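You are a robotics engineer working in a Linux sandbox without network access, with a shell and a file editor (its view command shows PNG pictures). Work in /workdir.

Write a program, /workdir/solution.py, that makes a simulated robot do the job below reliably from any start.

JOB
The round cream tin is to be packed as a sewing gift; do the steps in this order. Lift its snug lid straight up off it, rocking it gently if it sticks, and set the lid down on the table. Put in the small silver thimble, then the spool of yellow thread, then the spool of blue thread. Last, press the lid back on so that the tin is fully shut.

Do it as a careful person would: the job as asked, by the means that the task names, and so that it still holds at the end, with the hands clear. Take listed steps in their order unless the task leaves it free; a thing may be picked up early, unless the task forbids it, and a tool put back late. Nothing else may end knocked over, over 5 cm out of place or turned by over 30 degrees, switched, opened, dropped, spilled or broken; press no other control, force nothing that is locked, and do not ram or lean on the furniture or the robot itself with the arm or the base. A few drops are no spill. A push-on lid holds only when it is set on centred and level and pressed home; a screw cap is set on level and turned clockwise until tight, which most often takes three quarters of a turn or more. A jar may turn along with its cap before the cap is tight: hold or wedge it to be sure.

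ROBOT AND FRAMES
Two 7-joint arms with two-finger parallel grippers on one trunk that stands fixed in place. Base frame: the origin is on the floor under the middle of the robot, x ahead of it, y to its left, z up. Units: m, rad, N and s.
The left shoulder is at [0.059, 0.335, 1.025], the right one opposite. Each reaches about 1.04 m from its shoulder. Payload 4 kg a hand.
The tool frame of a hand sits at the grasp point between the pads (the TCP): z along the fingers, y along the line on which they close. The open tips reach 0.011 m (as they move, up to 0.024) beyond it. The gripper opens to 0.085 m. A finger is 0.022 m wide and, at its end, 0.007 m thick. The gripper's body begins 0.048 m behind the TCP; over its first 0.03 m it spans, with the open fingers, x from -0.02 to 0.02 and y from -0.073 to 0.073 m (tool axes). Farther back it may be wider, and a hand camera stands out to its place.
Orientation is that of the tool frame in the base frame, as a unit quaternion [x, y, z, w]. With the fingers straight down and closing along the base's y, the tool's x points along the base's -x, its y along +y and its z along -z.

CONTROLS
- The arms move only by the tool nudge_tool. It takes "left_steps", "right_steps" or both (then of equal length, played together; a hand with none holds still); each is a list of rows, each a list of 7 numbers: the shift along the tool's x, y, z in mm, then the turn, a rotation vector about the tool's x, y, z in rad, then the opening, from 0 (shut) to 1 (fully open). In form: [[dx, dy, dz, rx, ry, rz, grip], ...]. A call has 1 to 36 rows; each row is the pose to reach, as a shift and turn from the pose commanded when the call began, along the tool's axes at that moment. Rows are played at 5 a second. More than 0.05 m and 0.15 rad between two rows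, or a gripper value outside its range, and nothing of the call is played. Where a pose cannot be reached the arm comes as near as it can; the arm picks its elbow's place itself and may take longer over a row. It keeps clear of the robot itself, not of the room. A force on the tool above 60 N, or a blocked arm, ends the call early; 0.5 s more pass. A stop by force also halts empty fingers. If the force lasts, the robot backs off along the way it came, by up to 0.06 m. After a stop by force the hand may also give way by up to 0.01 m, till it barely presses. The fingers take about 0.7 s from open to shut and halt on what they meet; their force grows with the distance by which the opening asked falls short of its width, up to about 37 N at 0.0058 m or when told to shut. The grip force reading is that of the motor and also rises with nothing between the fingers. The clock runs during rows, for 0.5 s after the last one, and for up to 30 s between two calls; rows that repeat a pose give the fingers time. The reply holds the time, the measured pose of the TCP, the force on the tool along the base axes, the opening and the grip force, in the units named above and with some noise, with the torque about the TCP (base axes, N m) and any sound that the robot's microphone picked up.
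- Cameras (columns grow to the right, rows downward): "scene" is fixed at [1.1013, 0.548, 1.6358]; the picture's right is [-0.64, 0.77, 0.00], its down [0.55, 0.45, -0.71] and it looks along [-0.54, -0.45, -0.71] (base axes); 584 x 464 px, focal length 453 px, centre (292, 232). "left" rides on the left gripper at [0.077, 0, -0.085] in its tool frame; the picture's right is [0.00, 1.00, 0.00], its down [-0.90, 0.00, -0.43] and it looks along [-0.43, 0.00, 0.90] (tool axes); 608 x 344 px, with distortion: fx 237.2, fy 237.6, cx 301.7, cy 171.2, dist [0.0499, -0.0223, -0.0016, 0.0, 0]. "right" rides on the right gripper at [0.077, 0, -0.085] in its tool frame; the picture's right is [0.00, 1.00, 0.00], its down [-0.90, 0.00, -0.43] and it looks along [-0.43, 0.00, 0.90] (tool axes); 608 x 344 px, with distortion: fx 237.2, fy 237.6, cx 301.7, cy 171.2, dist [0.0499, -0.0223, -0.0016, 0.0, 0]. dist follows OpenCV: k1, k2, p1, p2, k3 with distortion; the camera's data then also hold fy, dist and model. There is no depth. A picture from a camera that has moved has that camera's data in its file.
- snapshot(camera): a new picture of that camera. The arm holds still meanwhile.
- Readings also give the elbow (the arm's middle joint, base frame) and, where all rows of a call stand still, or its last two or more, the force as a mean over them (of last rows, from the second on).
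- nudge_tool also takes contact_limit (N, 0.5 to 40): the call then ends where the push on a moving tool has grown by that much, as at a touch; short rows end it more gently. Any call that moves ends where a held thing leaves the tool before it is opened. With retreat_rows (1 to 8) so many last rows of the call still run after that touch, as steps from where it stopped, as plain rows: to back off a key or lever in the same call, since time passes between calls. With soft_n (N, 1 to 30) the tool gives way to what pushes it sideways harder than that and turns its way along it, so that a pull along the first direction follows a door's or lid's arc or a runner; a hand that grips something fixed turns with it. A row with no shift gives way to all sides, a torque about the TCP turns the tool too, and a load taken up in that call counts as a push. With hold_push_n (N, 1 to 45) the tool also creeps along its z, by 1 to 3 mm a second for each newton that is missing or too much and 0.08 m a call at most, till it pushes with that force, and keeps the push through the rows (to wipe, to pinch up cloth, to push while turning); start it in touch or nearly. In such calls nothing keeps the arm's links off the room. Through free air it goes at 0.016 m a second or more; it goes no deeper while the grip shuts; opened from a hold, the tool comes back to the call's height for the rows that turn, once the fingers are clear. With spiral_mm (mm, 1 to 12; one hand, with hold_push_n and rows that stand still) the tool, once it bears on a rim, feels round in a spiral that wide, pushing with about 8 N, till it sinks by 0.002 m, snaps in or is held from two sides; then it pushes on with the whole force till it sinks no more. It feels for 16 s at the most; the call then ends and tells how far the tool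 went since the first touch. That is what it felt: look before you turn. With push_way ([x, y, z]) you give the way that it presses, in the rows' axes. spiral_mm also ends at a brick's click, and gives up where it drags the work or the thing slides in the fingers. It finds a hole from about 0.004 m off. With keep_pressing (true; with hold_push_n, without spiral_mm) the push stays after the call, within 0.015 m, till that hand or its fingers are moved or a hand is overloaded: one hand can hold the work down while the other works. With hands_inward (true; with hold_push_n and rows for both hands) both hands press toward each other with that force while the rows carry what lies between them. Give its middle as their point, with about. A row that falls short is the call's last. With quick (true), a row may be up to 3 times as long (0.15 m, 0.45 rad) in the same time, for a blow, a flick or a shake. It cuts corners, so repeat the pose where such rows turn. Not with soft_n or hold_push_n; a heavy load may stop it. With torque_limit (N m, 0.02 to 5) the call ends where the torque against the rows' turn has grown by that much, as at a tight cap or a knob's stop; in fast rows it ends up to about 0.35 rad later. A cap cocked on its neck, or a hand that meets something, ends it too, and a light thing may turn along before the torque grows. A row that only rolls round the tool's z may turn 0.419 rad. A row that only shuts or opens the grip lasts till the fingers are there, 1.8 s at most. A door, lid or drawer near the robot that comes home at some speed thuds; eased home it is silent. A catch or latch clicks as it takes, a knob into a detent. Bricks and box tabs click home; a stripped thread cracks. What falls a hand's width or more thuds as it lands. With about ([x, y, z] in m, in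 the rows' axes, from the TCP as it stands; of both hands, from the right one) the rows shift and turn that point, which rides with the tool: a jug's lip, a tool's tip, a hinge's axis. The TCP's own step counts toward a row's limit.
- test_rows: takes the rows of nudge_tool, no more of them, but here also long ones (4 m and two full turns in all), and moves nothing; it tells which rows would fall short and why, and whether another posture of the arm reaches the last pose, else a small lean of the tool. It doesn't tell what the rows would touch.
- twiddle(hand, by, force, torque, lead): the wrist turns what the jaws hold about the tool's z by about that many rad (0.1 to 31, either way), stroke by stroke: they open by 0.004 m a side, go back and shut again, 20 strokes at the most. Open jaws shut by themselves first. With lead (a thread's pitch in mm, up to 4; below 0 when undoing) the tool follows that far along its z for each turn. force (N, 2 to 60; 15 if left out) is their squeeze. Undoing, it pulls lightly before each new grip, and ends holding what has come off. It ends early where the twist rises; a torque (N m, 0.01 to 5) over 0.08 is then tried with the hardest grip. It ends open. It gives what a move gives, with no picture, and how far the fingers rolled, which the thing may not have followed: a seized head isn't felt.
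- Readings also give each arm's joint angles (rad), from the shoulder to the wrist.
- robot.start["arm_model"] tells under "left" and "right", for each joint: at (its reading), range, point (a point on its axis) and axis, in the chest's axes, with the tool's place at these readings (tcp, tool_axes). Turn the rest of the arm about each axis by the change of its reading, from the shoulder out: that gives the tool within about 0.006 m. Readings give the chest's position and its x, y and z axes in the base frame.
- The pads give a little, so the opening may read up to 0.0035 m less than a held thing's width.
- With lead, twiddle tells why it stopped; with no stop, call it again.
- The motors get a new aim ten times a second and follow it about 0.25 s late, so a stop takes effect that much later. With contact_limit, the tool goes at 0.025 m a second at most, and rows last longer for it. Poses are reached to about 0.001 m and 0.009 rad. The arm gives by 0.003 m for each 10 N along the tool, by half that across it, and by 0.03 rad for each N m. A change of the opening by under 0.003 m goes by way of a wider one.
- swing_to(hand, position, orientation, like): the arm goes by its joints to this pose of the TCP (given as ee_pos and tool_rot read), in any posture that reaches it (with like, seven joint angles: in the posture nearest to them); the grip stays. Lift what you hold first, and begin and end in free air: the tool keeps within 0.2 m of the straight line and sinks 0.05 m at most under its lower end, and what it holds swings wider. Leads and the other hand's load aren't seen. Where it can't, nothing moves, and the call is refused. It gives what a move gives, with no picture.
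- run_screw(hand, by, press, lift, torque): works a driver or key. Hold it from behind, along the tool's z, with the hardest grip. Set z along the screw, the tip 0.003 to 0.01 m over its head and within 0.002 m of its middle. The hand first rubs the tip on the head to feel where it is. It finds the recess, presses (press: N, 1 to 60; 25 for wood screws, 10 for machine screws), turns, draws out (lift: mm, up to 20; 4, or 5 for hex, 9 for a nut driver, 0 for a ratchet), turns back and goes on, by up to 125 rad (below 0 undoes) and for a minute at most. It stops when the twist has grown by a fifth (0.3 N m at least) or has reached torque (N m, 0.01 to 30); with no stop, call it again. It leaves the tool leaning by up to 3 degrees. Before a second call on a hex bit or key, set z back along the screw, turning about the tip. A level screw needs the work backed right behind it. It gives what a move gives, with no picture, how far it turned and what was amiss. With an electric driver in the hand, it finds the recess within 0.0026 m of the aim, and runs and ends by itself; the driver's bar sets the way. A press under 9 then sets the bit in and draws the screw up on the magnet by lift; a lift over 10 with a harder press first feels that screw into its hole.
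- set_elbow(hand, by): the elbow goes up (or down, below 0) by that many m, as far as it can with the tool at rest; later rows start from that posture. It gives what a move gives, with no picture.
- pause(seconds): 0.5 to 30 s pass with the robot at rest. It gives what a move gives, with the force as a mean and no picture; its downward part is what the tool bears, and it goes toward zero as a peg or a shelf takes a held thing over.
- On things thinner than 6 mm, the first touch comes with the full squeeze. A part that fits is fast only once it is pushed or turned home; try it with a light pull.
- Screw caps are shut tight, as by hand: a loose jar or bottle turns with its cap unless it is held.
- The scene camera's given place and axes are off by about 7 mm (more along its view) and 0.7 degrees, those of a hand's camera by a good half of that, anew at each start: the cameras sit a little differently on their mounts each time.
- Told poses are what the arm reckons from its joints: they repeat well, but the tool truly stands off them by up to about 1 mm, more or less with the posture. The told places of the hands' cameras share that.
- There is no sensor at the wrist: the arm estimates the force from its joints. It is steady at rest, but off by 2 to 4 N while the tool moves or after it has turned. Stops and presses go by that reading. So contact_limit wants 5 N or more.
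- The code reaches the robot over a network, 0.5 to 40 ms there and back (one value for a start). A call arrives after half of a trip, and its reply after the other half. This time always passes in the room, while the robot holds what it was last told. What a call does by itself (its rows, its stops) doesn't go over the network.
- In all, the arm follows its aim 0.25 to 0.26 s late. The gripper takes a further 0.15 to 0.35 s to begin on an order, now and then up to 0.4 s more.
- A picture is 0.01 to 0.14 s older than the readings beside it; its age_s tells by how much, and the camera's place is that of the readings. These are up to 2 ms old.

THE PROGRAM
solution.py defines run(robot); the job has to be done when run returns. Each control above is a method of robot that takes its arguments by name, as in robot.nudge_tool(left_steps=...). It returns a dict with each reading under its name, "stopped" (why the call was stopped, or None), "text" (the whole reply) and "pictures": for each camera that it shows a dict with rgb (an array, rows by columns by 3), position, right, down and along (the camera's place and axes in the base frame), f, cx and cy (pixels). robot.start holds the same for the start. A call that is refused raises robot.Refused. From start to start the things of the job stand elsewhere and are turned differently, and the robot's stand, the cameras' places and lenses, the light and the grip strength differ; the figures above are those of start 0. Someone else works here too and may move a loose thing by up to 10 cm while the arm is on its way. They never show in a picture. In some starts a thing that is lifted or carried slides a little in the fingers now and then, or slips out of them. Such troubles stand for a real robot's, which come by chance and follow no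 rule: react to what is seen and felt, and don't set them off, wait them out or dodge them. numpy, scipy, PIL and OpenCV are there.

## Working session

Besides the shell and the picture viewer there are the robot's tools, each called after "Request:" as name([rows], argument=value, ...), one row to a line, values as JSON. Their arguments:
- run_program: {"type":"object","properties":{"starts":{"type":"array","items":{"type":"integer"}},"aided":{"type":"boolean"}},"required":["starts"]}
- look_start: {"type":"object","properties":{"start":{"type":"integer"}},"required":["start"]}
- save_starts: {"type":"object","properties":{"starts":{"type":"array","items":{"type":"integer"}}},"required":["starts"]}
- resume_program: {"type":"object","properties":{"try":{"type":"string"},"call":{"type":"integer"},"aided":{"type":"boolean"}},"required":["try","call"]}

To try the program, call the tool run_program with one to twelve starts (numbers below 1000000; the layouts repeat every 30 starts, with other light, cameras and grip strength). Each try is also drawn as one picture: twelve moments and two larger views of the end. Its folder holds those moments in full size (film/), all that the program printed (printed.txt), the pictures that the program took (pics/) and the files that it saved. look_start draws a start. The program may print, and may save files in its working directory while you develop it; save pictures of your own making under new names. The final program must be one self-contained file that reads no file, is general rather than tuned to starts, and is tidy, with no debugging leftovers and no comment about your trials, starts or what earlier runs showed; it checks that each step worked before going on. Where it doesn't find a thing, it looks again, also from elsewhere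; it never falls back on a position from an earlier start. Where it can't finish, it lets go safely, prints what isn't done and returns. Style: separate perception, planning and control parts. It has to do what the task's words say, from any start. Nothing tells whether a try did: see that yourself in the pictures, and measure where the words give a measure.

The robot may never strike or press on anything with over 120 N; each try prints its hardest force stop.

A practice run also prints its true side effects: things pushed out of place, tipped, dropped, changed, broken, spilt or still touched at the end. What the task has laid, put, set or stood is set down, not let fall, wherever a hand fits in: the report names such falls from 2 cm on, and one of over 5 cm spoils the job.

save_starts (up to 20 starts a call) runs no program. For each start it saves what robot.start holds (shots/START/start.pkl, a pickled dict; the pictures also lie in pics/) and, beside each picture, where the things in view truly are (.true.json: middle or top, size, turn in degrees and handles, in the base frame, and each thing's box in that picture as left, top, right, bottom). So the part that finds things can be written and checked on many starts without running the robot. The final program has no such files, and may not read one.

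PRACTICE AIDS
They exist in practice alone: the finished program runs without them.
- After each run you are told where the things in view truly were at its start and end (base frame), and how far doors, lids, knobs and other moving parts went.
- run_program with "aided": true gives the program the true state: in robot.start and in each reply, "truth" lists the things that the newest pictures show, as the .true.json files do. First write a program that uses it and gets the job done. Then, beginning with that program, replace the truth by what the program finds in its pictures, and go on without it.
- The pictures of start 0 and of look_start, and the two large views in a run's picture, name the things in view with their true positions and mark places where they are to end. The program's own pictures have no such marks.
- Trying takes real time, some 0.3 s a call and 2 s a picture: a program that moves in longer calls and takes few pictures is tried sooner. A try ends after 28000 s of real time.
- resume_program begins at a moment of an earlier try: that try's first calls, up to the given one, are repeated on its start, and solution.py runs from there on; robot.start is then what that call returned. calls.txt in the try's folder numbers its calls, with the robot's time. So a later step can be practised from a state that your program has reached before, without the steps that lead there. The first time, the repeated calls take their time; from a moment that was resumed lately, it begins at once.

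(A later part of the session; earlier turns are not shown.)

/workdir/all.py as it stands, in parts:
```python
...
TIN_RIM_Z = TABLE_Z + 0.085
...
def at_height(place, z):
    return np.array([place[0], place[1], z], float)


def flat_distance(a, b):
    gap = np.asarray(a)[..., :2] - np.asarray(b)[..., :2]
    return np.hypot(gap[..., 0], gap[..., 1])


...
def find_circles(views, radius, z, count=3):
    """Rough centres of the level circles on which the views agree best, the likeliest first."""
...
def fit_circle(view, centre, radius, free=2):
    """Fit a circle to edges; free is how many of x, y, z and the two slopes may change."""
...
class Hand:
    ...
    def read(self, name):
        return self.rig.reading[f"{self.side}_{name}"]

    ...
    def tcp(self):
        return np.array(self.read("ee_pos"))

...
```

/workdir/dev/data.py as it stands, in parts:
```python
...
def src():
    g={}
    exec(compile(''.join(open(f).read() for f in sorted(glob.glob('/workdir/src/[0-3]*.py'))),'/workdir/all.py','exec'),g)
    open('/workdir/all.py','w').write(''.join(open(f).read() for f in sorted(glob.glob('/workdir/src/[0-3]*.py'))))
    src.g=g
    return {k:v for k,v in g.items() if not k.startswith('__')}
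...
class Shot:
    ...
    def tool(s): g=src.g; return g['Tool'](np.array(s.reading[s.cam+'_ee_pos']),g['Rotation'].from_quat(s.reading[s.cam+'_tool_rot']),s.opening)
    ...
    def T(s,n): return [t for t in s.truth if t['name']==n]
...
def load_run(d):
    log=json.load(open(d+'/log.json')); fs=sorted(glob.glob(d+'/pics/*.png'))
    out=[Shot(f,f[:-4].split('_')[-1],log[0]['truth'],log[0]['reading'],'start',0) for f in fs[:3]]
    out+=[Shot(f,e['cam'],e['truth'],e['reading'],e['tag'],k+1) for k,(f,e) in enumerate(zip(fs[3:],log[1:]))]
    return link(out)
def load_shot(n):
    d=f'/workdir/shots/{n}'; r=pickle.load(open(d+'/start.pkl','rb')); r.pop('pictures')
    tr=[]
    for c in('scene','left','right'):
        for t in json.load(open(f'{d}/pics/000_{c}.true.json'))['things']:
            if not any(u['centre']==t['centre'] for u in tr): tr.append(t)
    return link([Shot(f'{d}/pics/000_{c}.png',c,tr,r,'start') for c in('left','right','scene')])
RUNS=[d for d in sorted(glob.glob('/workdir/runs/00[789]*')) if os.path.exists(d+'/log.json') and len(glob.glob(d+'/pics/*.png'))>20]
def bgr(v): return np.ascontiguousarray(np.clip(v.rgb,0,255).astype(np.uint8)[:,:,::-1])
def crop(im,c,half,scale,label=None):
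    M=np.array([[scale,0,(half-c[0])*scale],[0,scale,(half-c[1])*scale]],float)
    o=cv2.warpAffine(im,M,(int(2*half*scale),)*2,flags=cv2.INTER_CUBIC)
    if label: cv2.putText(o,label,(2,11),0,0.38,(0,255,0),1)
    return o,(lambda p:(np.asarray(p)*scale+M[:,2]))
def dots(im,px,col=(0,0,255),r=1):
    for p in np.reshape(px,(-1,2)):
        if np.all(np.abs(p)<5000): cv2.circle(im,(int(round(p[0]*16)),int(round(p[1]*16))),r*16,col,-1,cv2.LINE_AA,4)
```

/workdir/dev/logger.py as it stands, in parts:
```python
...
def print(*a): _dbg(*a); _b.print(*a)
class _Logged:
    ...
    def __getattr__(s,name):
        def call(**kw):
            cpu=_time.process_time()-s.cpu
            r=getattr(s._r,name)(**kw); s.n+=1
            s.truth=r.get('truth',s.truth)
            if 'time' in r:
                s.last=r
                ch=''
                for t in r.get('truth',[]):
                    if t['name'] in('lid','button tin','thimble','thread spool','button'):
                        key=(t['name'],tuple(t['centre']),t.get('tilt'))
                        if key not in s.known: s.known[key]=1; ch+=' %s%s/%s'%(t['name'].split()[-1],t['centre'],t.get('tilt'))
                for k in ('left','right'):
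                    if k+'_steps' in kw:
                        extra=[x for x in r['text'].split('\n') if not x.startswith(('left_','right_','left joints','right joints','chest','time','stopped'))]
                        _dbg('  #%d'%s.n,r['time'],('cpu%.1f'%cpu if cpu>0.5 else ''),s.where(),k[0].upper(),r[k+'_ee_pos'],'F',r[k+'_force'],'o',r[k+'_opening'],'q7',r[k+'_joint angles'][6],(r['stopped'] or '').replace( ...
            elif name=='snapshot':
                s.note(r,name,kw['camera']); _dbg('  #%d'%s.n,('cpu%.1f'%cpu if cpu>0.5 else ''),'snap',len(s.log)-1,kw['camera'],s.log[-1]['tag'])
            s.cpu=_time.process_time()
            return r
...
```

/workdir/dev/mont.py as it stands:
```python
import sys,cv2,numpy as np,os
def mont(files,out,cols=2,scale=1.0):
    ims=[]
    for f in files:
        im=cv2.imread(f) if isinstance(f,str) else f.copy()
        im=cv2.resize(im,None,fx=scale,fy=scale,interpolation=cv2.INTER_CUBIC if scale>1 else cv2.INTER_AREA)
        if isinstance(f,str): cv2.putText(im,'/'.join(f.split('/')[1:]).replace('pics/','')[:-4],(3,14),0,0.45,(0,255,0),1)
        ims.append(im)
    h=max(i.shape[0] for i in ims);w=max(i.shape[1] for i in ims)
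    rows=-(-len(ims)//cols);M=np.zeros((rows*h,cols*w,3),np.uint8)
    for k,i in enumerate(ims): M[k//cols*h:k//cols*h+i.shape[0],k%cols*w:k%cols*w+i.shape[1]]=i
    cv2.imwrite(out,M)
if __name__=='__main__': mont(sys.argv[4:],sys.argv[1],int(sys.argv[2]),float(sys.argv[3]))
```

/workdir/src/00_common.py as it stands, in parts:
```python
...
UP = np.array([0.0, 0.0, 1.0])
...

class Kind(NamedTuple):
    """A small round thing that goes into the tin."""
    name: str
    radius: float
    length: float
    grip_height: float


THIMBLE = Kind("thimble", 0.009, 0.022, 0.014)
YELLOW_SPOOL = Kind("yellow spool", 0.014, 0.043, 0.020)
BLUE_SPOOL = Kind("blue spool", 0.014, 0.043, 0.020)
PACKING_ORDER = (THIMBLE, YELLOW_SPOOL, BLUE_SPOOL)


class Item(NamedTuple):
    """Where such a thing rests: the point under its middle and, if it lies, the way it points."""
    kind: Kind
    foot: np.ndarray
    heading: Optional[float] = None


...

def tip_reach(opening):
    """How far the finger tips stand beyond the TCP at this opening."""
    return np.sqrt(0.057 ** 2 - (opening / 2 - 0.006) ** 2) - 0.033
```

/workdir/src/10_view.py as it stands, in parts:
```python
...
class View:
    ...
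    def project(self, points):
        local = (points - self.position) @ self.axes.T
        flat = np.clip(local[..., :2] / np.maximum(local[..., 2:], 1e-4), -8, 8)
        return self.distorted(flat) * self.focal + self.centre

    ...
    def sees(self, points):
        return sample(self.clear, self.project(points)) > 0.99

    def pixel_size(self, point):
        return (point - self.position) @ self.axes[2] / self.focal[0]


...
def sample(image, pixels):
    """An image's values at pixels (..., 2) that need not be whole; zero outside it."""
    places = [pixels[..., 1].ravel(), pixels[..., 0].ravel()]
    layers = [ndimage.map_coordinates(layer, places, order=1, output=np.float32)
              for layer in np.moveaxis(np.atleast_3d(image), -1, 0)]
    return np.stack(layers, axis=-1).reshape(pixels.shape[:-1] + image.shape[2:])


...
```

```bash
cd /workdir; cat > /tmp/t.py <<'E'
import sys,time; sys.path.insert(0,'dev')
from data import *
globals().update(src())
np.set_printoptions(precision=2,suppress=True,linewidth=200)
S=[s for d in RUNS for s in load_run(d) if s.cam!='scene' and s.opening>0.08 and s.k>20 and s.T('button tin') and flat_distance(s.tool.tcp,s.T('button tin')[0]['centre'])<0.02]
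ims=[]
for s in S[:14]:
    v=s.view; c=at_height(s.T('button tin')[0]['centre'],TIN_RIM_Z)
    a=np.linspace(0,2*np.pi,1100)[None]; r=np.linspace(0.090,0.104,57)[:,None]
    P=c+np.stack([r*np.cos(a),r*np.sin(a),0*r*a],-1)
    o=np.ascontiguousarray(sample(v.rgb,v.project(P)).astype(np.uint8)[:,:,::-1]); o[32,::20]=(0,0,255); cv2.putText(o,s.name,(2,11),0,0.38,(0,255,0),1); ims.append(o)
mont(ims,'v/a.png',1,1)
mont([s.f for s in S[1:13:2]],'v/b.png',2,1)
E
time python /tmp/t.py
```

```text
real	0m3.740s
user	0m3.447s
sys	0m0.451s
```

View /workdir/v/a.png

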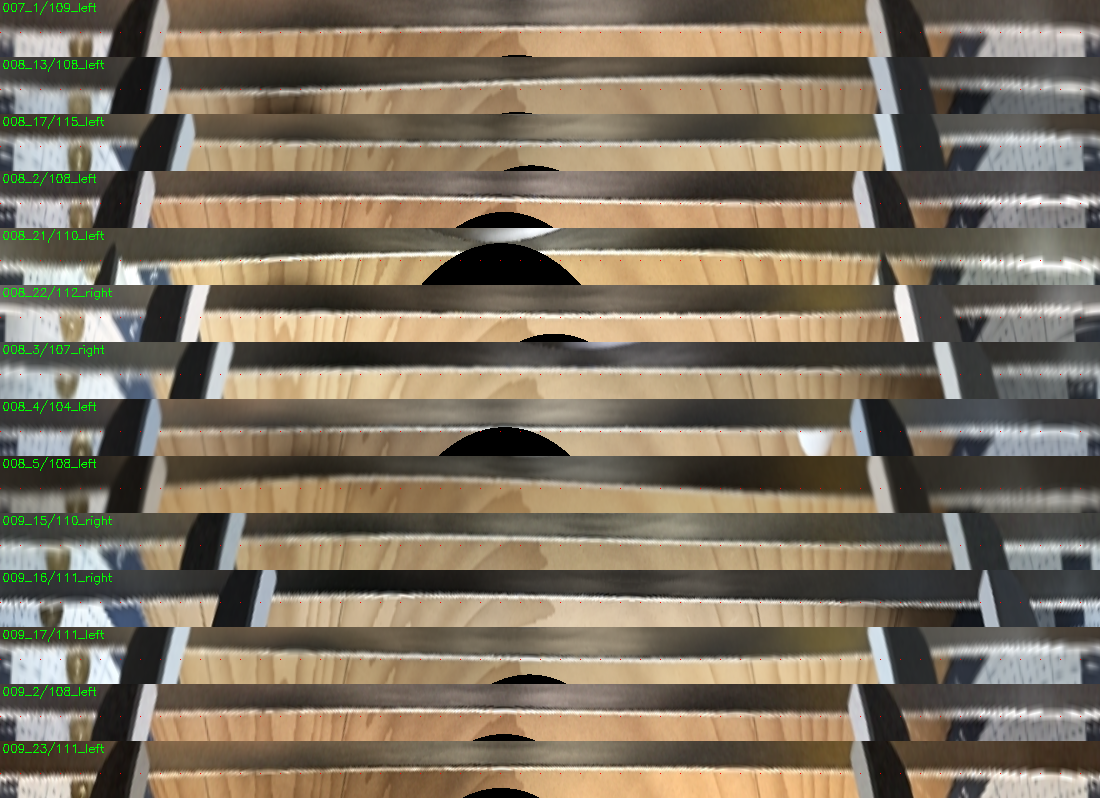

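View /workdir/v/b.png

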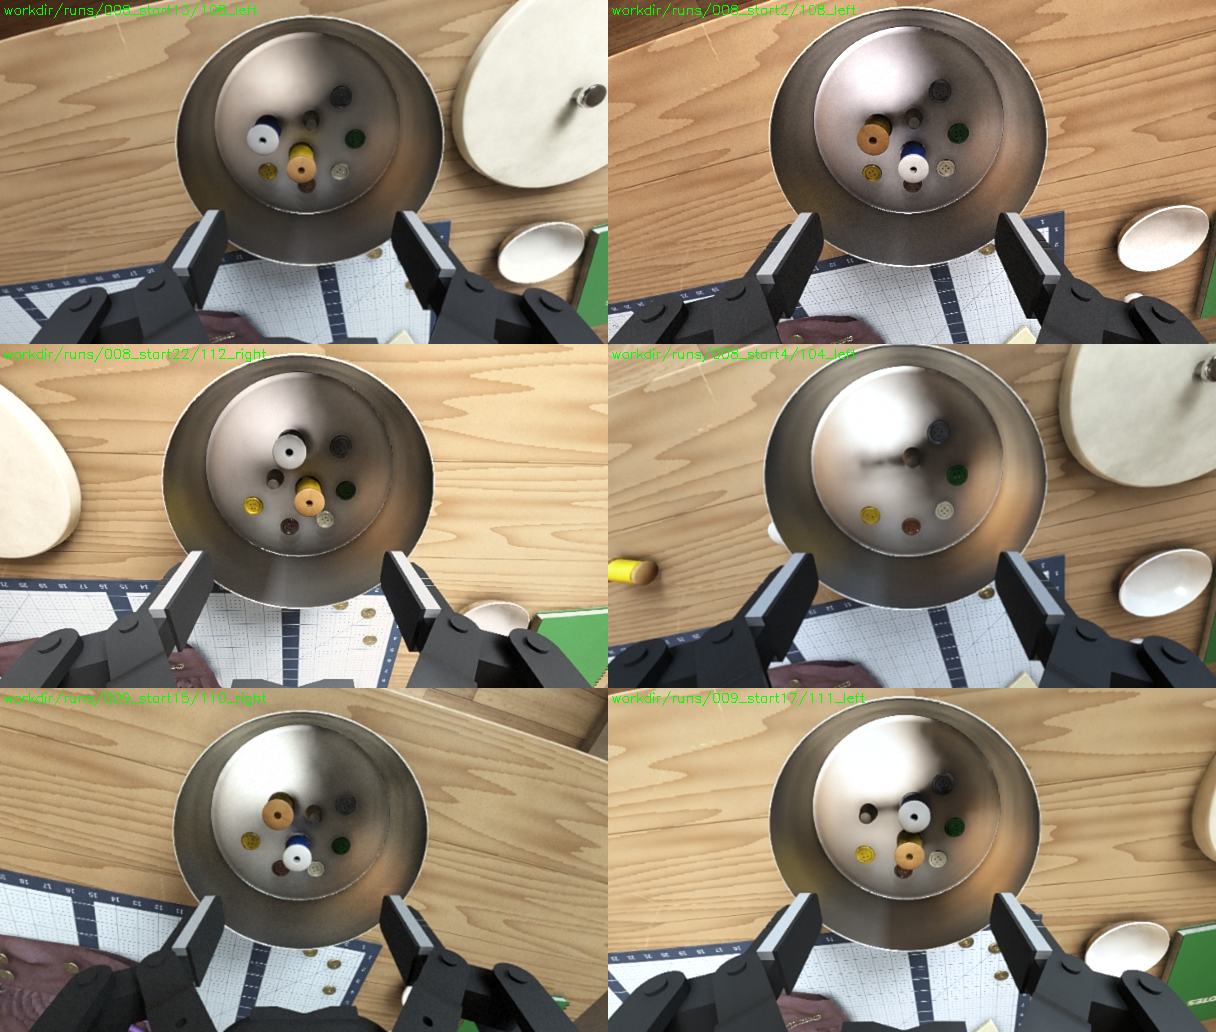

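```bash
cd /workdir; cat > /tmp/t.py <<'E'
import sys,time; sys.path.insert(0,'dev')
from data import *
globals().update(src())
np.set_printoptions(precision=1,suppress=True,linewidth=200)
for d in RUNS:
    sh=load_run(d)
    S=[s for s in sh if s.cam!='scene' and s.opening>0.08 and s.k>20 and s.T('button tin') and flat_distance(s.tool.tcp,s.T('button tin')[0]['centre'])<0.02]
    if not S: continue
    s=S[0]; c=at_height(s.T('button tin')[0]['centre'],TIN_RIM_Z); f=fit_circle(s.view,c+[.004,-.004,0],0.0963,5); f2=fit_circle(s.view,c+[.004,-.004,0],0.0963,2)
    l=[u for u in sh if u.tag.startswith('take_lid') and abs(u.opening-.04)<.002][0]; cl=at_height(l.T('lid')[0]['centre'],0.867); g=fit_circle(l.view,cl,0.099,5)
    print(s.name,1000*(f.centre-c),np.degrees(f.slope),round(f.support,2),'| 2dof',1000*(f2.centre-c)[:2],round(f2.support,2),'| lid',1000*(g.centre-cl),np.degrees(g.slope))
t=time.time(); E=[]
for n in range(40):
    sh=load_shot(n); V=[s.view for s in sh]; c=np.array(sh[0].T('lid')[0]['centre'])
    r=find_circles(V,0.099,0.867); E.append([1000*flat_distance(r[0][0],c),r[0][1],r[1][1] if len(r)>1 else 0])
print(np.array(E).T,time.time()-t)
E
time python /tmp/t.py
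```

```text
007_1/109_left [0.  0.2 0.8] [-0.1  0.6] 0.97 | 2dof [-0.1  0.4] 0.79 | lid [-0.3  0.  -0.2] [0.3 0.3]
008_13/108_left [0.9 1.2 0.2] [-0.4  0.3] 0.94 | 2dof [0.8 1.4] 0.93 | lid [ 0.3  1.4 -0. ] [0.1 0. ]
008_17/115_left [-0.4 -0.   0.4] [-0.6  0.2] 0.96 | 2dof [-0.7  0.1] 0.96 | lid [-0.7  0.1 -0.9] [-0.2 -0. ]
008_2/108_left [-0.3 -0.9  0.8] [-0.2  0.5] 0.94 | 2dof [-0.5 -0.7] 0.83 | lid [-0.6 -0.5 -0.3] [0.2 0.2]
008_21/110_left [0.8 0.2 0.6] [0.2 0.4] 0.92 | 2dof [0.8 0.4] 0.81 | lid [ 0.4  0.1 -0.1] [0.8 0. ]
008_22/112_right [-0.5 -0.4  0.4] [-0.5  0.3] 0.94 | 2dof [-0.8 -0.2] 0.94 | lid [-0.9  0.1 -0.3] [-0.   0.1]
008_3/107_right [ 0.2 -0.4  0.1] [-0.2  0.7] 0.97 | 2dof [ 0. -0.] 0.97 | lid [-0.2 -0.2 -0.5] [0.5 0.5]
008_4/104_left [-0.4 -0.1  1.4] [-0.2  0.3] 0.95 | 2dof [-0.8 -0. ] 0.59 | lid [-0.4 -0.6  0.6] [0.2 0.1]
008_5/108_left [ 0.4 -2.4  2.1] [-0.   0.7] 0.98 | 2dof [ 0.1 -2.3] 0.47 | lid [-0.7 -0.2  0.5] [0.4 0.3]
009_15/110_right [ 0.4 -1.3  0.2] [0.2 0.4] 0.97 | 2dof [ 0.4 -1. ] 0.97 | lid [ 0.1 -0.6 -0.3] [0.8 0.3]
009_16/111_right [ 0.2 -1.1  0.8] [0.2 0.2] 0.91 | 2dof [ 0.1 -1.1] 0.83 | lid [-0.4 -0.8 -0.2] [1.  0.3]
009_17/111_left [-1.  -0.8  0.1] [-0.6  0.3] 0.96 | 2dof [-1.2 -0.7] 0.88 | lid [-0.8  0.1 -0.8] [-0.3  0. ]
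009_2/108_left [ 0.  -0.8  0.5] [-0.2  0.6] 0.94 | 2dof [-0.1 -0.4] 0.93 | lid [-0.6 -0.5 -0.3] [0.2 0.2]
009_23/111_left [ 0.1 -0.1  1. ] [0.2 0.4] 0.98 | 2dof [-0.1  0.1] 0.69 | lid [-0.   0.3  0. ] [0.5 0. ]
009_26/108_left [-0.7 -0.9  1.9] [0.1 0.5] 0.94 | 2dof [-1.1 -0.9] 0.49 | lid [-0.6 -1.5  0.6] [0.4 0.4]
009_34/118_left [-0.2 -0.5  1. ] [-0.3  0.3] 0.93 | 2dof [-0.5 -0.4] 0.93 | lid [-0.4 -0.   0.4] [ 0.1 -0. ]
009_5/108_left [-0.1 -0.6  0.8] [-0.1  0.8] 0.97 | 2dof [-0.3 -0.2] 0.8 | lid [-0.6 -0.   0.6] [0.4 0.3]Traceback (most recent call last):
  File "/tmp/t.py", line 14, in <module>
    sh=load_shot(n); V=[s.view for s in sh]; c=np.array(sh[0].T('lid')[0]['centre'])
                                                        ~~~~~~~~~~~~~~^^^
IndexError: list index out of range

real	0m21.305s
user	0m19.836s
sys	0m1.675s
```

```bash
cd /workdir; cat > /tmp/t.py <<'E'
import sys,time; sys.path.insert(0,'dev')
from data import *
globals().update(src())
np.set_printoptions(precision=1,suppress=True,linewidth=250)
t=0; E=[]
for n in range(40):
    sh=load_shot(n); V=[s.view for s in sh]; c=np.array((sh[0].T('lid')+sh[0].T('button tin'))[0]['centre'])
    if not sh[0].T('lid'): print('nolid',n)
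    t-=time.time(); r=find_circles(V,0.099,0.867); t+=time.time(); E.append([1000*flat_distance(r[0][0],c),r[0][1],r[1][1] if len(r)>1 else 0])
print(np.array(E).T,t/40)
# open tin and parked lid from the scene camera alone, and with a hand
for d in RUNS:
    sh=load_run(d); o=[]
    for s in sh:
        if s.cam=='scene' and s.T('lid') and s.T('lid')[0]['foot_top_z'][0]<0.79 and s.T('button tin'):
            for nm,R,z in(('button tin',.097,.865),('lid',.099,.796)):
                r=find_circles([s.view],R,z); o.append(nm[:3]+':'+','.join('%d/%.1f'%(1000*flat_distance(x[0],s.T(nm)[0]['centre']),x[1]) for x in r[:2]))
    print(d[-10:],*o[:4])
E
time python /tmp/t.py
```

```text
nolid 28
[[ 2.5  3.5  5.  10.   7.9 17.7  3.5 17.7  9.  10.3 16.   2.5  3.5 16.8  3.5  3.5  2.5  5.6  2.5  2.5 13.5  7.9 12.7  2.5 14.6  0.   0.   3.5  5.  15.8  2.5  2.5 25.7  7.1  3.5  3.5  5.6 23.6 22.4 12.5]
 [ 2.5  2.9  3.   2.2  2.6  1.8  1.6  1.9  2.3  2.3  1.8  3.   2.6  2.2  1.9  2.1  2.6  2.2  1.4  2.7  2.1  2.   2.   3.6  2.5  4.   1.6  2.5  2.1  2.1  1.9  2.2  2.1  2.   2.2  2.2  2.4  2.3  2.   2. ]
 [ 0.4  0.4  0.6  0.5  0.5  0.4  0.5  0.7  0.4  0.4  0.5  0.4  0.5  0.6  0.3  0.4  0.4  0.5  0.5  0.4  0.5  0.5  0.6  0.4  0.5  0.6  0.5  0.4  0.5  0.4  0.5  0.5  0.7  0.4  0.5  0.4  0.5  0.4  0.4  0.4]] 0.12335145473480225
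007_start1 but:7/1.4,105/0.4 lid:337/1.1,417/0.4 but:7/1.2,377/0.5 lid:337/1.0,7/0.6
07_start22 but:12/1.5,295/0.5 lid:345/0.8,18/0.6
08_start13 but:14/1.4,264/0.9 lid:235/1.1,18/1.1 but:267/1.4,13/1.0 lid:18/1.6,238/1.0
08_start17 but:3/1.4,93/0.4 lid:381/1.0,458/0.6 but:3/1.2,343/0.5 lid:381/0.9,463/0.5
008_start2 but:4/1.2,352/0.8 lid:8/1.4,406/0.8
08_start21 but:7/1.3,255/0.8 lid:3/1.2,289/0.9 but:264/1.1,7/1.0 lid:5/1.6,245/0.7
08_start22 but:12/1.5,295/0.5 lid:344/0.8,17/0.6 but:12/1.1,293/0.6 lid:347/0.8,17/0.8
008_start3 but:12/1.4,275/0.5 lid:305/0.8,12/0.5 but:12/0.8,275/0.5 lid:323/0.8,12/0.5
008_start4 but:15/1.3,185/0.9 lid:14/1.5,208/0.9 but:15/1.4,185/1.1 lid:14/1.6,208/0.9
008_start5 but:20/1.3,209/0.4 lid:363/1.0,20/0.5 but:15/1.1,339/0.4 lid:363/0.9,17/0.5
09_start15 but:30/1.1,395/1.0 lid:36/1.3,471/1.0
09_start16 but:11/1.5,282/0.9 lid:10/1.4,320/1.0 but:282/1.2,12/1.0 lid:10/1.6,320/0.8
09_start17 but:3/1.4,272/0.4 lid:381/1.0,458/0.6 but:3/1.2,343/0.5 lid:381/0.9,464/0.4
009_start2 but:4/1.2,352/0.8 lid:7/1.4,406/0.8
09_start23 but:20/1.4,197/0.8 lid:23/1.4,249/0.9 but:17/1.3,197/0.8 lid:23/1.4,249/0.8
09_start26 but:23/1.3,269/0.5 lid:165/0.6,312/0.6 but:21/1.3,252/0.6 lid:283/0.6,312/0.6
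09_start34 but:2/0.9,535/0.4 lid:292/0.6,350/0.4 but:2/1.2,271/0.6 lid:247/1.0,2/0.7
009_start5 but:20/1.3,525/0.4 lid:363/1.0,17/0.5 but:15/1.1,340/0.4 lid:363/0.9,17/0.5
real	0m26.366s
user	0m24.878s
sys	0m1.926s
```

```bash
cd /workdir; cat > /tmp/t.py <<'E'
import sys,time; sys.path.insert(0,'dev')
from data import *
globals().update(src())
ims=[];seen=set()
for d in RUNS:
    if d.split('start')[1] in seen: continue
    seen.add(d.split('start')[1])
    sh=load_run(d)
    for s in sh:
        if s.k in(1,3,13,14,15):
            if not s.T('thimble'): ims.append(np.zeros((120,120,3),np.uint8)); continue
            v=s.view; c=np.array(s.T('thimble')[0]['centre']); h=0.032/v.pixel_size(c)
            o,f=crop(bgr(v),v.project(c),h,60.001/h,s.name[4:-4]); ims.append(o)
mont(ims,'v/a.png',10,1)
E
time python /tmp/t.py
```

```text
real	0m4.751s
user	0m4.383s
sys	0m0.517s
```

View /workdir/v/a.png

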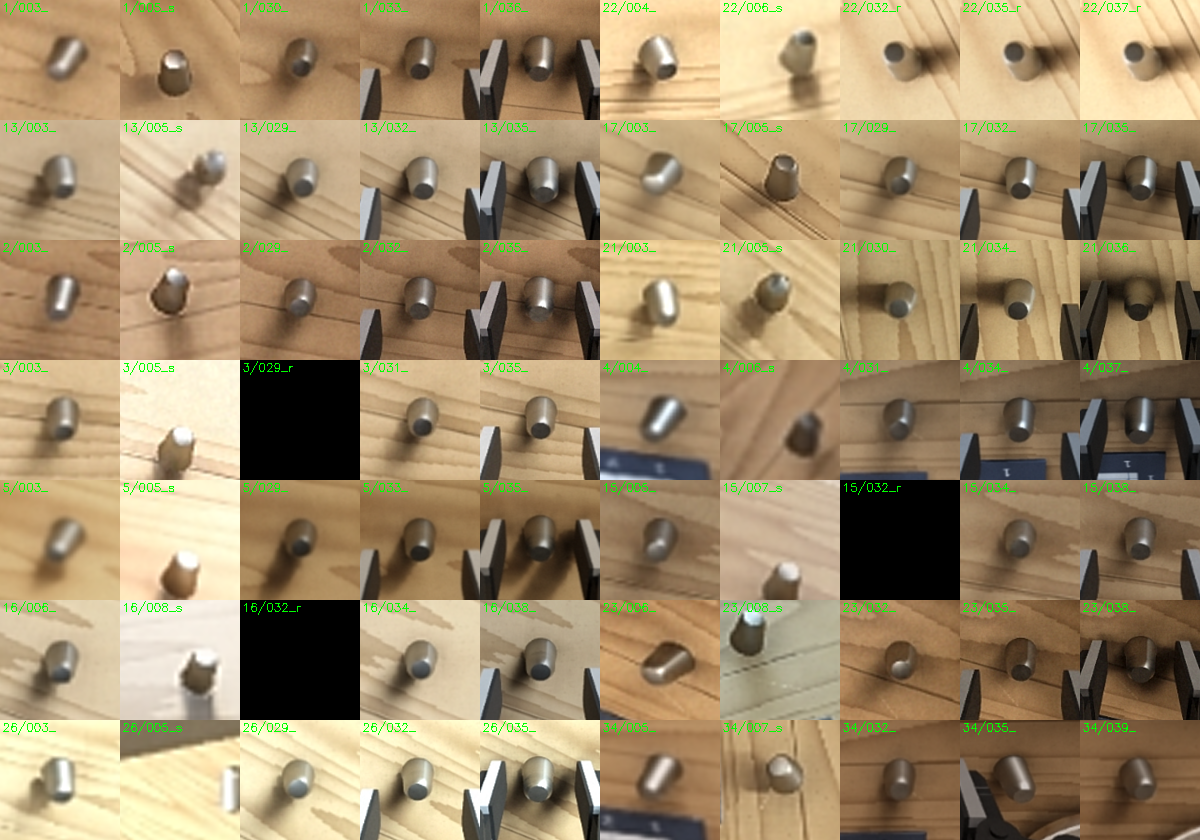

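```bash
cd /workdir; cat > /tmp/t.py <<'E'
import sys,time; sys.path.insert(0,'dev')
from data import *
globals().update(src())
ims=[]
for d in ['008_start21','008_start22','008_start4','009_start5','009_start26','009_start16','009_start23']:
    sh=load_run('runs/'+d)
    for ks,j in (((2,3),0),((2,3),1)):
        for s in sh:
            if s.k in ks:
                v=s.view; c=np.array(sh[0].T('thread spool')[j]['centre']); h=0.045/v.pixel_size(c)
                o,f=crop(bgr(v),v.project(c),h,60.001/h,s.name[4:-4]); ims.append(o)
        c=np.array(sh[0].T('thread spool')[j]['centre'])
        L=[s for s in sh if s.cam!='scene' and flat_distance(s.tool.tcp,c)<0.015 and s.tool.tcp[2]<0.95][:3]
        for s in (L+L+L)[:3]:
            v=s.view; h=0.045/v.pixel_size(c); o,f=crop(bgr(v),v.project(c),h,60.001/h,s.name[4:-4]); ims.append(o)
n=0
for d in ['008_start4','009_start26']:
    for s in load_run('runs/'+d):
        for t in s.T('thread spool'):
            c=np.array(t['centre']); v=s.view
            if t['tilt']>45 and v.sees(c) and v.pixel_size(c)<0.0016:
                n+=1
                if n%3==0: h=0.045/v.pixel_size(c); o,f=crop(bgr(v),v.project(c),h,60.001/h,s.name[4:-4]); ims.append(o)
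mont(ims[:90],'v/a.png',10,1)
E
time python /tmp/t.py
```

```text
real	0m5.038s
user	0m4.784s
sys	0m0.352s
```

View /workdir/v/a.png

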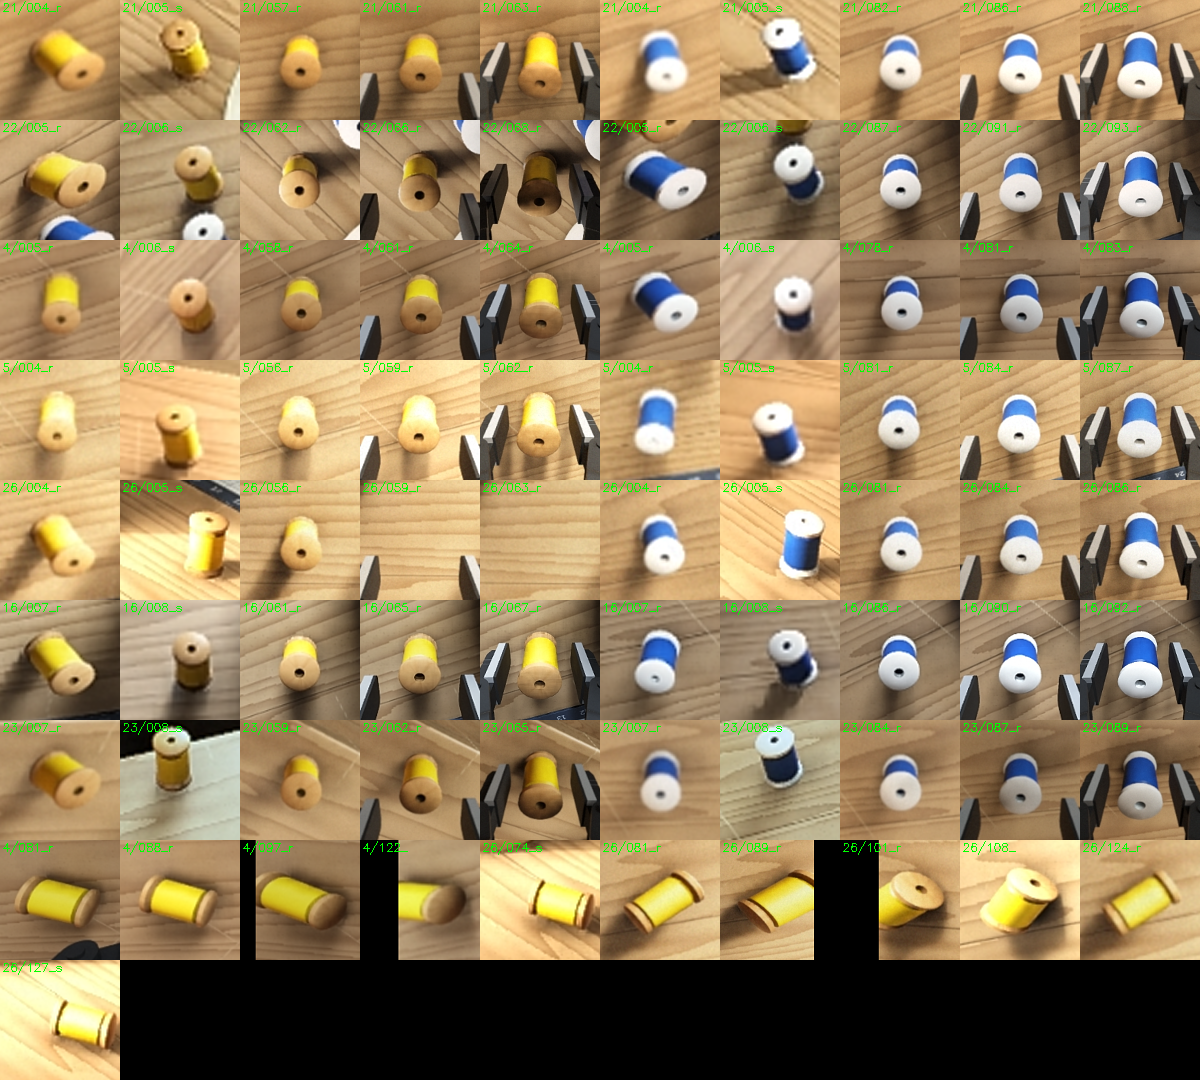

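```bash
cd /workdir; python - <<'E'
s=open('src/00_common.py').read()
a=s.index('class Kind'); b=s.index('PACKING_ORDER')
s=s[:a]+'''class Kind(NamedTuple):
    """A small round thing that goes into the tin."""
    name: str
    grip_height: float
    profile: tuple          # (height, radius) of its base, of both ends of its body, and of its top

    @property
    def radius(self):
        return self.profile[0][1]

    @property
    def length(self):
        return self.profile[-1][0]


SPOOL_PROFILE = ((0.0, 0.014), (0.004, 0.012), (0.039, 0.012), (0.043, 0.014))
THIMBLE = Kind("thimble", 0.014, ((0.0, 0.009), (0.0, 0.009), (0.019, 0.007), (0.022, 0.005)))
YELLOW_SPOOL = Kind("yellow spool", 0.020, SPOOL_PROFILE)
BLUE_SPOOL = Kind("blue spool", 0.020, SPOOL_PROFILE)
'''+s[b:]
s=s.replace('''def tip_reach''','''def unit(vectors):
    return vectors / (np.linalg.norm(vectors, axis=-1, keepdims=True) + 1e-12)


def tip_reach''')
open('src/00_common.py','w').write(s)
E
cat > /tmp/t.py <<'E'
import sys,time; sys.path.insert(0,'dev')
from data import *
globals().update(src())
np.set_printoptions(precision=2,suppress=True,linewidth=250)
# colour of thread and of the wood beside it
out=[]
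for d in RUNS:
    sh=load_run(d)
    for s in sh[3:]:
        if s.cam=='scene': continue
        v=None
        for j,t0 in enumerate(sh[0].T('thread spool')[:2]+sh[0].T('thimble')):
            if not any(t['centre']==t0['centre'] for t in s.truth): continue
            v=v or s.view; c=np.array(t0['centre']); fr=unit(at_height(v.position-c,0)); p=c+(0.012 if j<2 else 0.008)*fr-0.006*UP*(j<2)
            if not v.sees(p) or v.pixel_size(p)>0.0018 or not 0.04<flat_distance(v.position,c)<0.15: continue
            a=np.linspace(0,6.28,40); ring=at_height(c,.78)+0.045*np.c_[np.cos(a),np.sin(a),0*a]; ring=ring[v.sees(ring)]
            out.append(np.r_[j,sample(cv2.blur(v.rgb,(3,3)),v.project(p)),np.median(sample(v.rgb,v.project(ring)),0)])
o=np.array(out); np.save('/tmp/col.npy',o)
im=np.full((700,1200,3),255,np.uint8)
for r in o:
    f=lambda c:np.array([np.log((c[0]+12)/(c[1]+12)),np.log((c[2]+12)/(c[1]+12))])
    col=[(0,180,220),(255,0,0),(0,0,0)][int(r[0])]
    dots(im,f(r[1:4])*[300,-250]+[400,250],col,2); dots(im,f(r[4:])*[300,-250]+[400,250],(0,0,255),1)
    dots(im,(f(r[1:4])-f(r[4:]))*[300,-250]+[1100,400],col,2)
for x,y in((400,250),(1100,400)):
    cv2.line(im,(x,0),(x,700),(0,150,0)); cv2.line(im,(x-400,y),(x+200,y),(0,150,0))
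    for k in range(-15,15): dots(im,[[x+30*k,y],[x,y+25*k]],(0,150,0),2)
cv2.imwrite('v/a.png',im)
E
time python /tmp/t.py
```

```text
real	0m12.410s
user	0m11.218s
sys	0m0.994s
```

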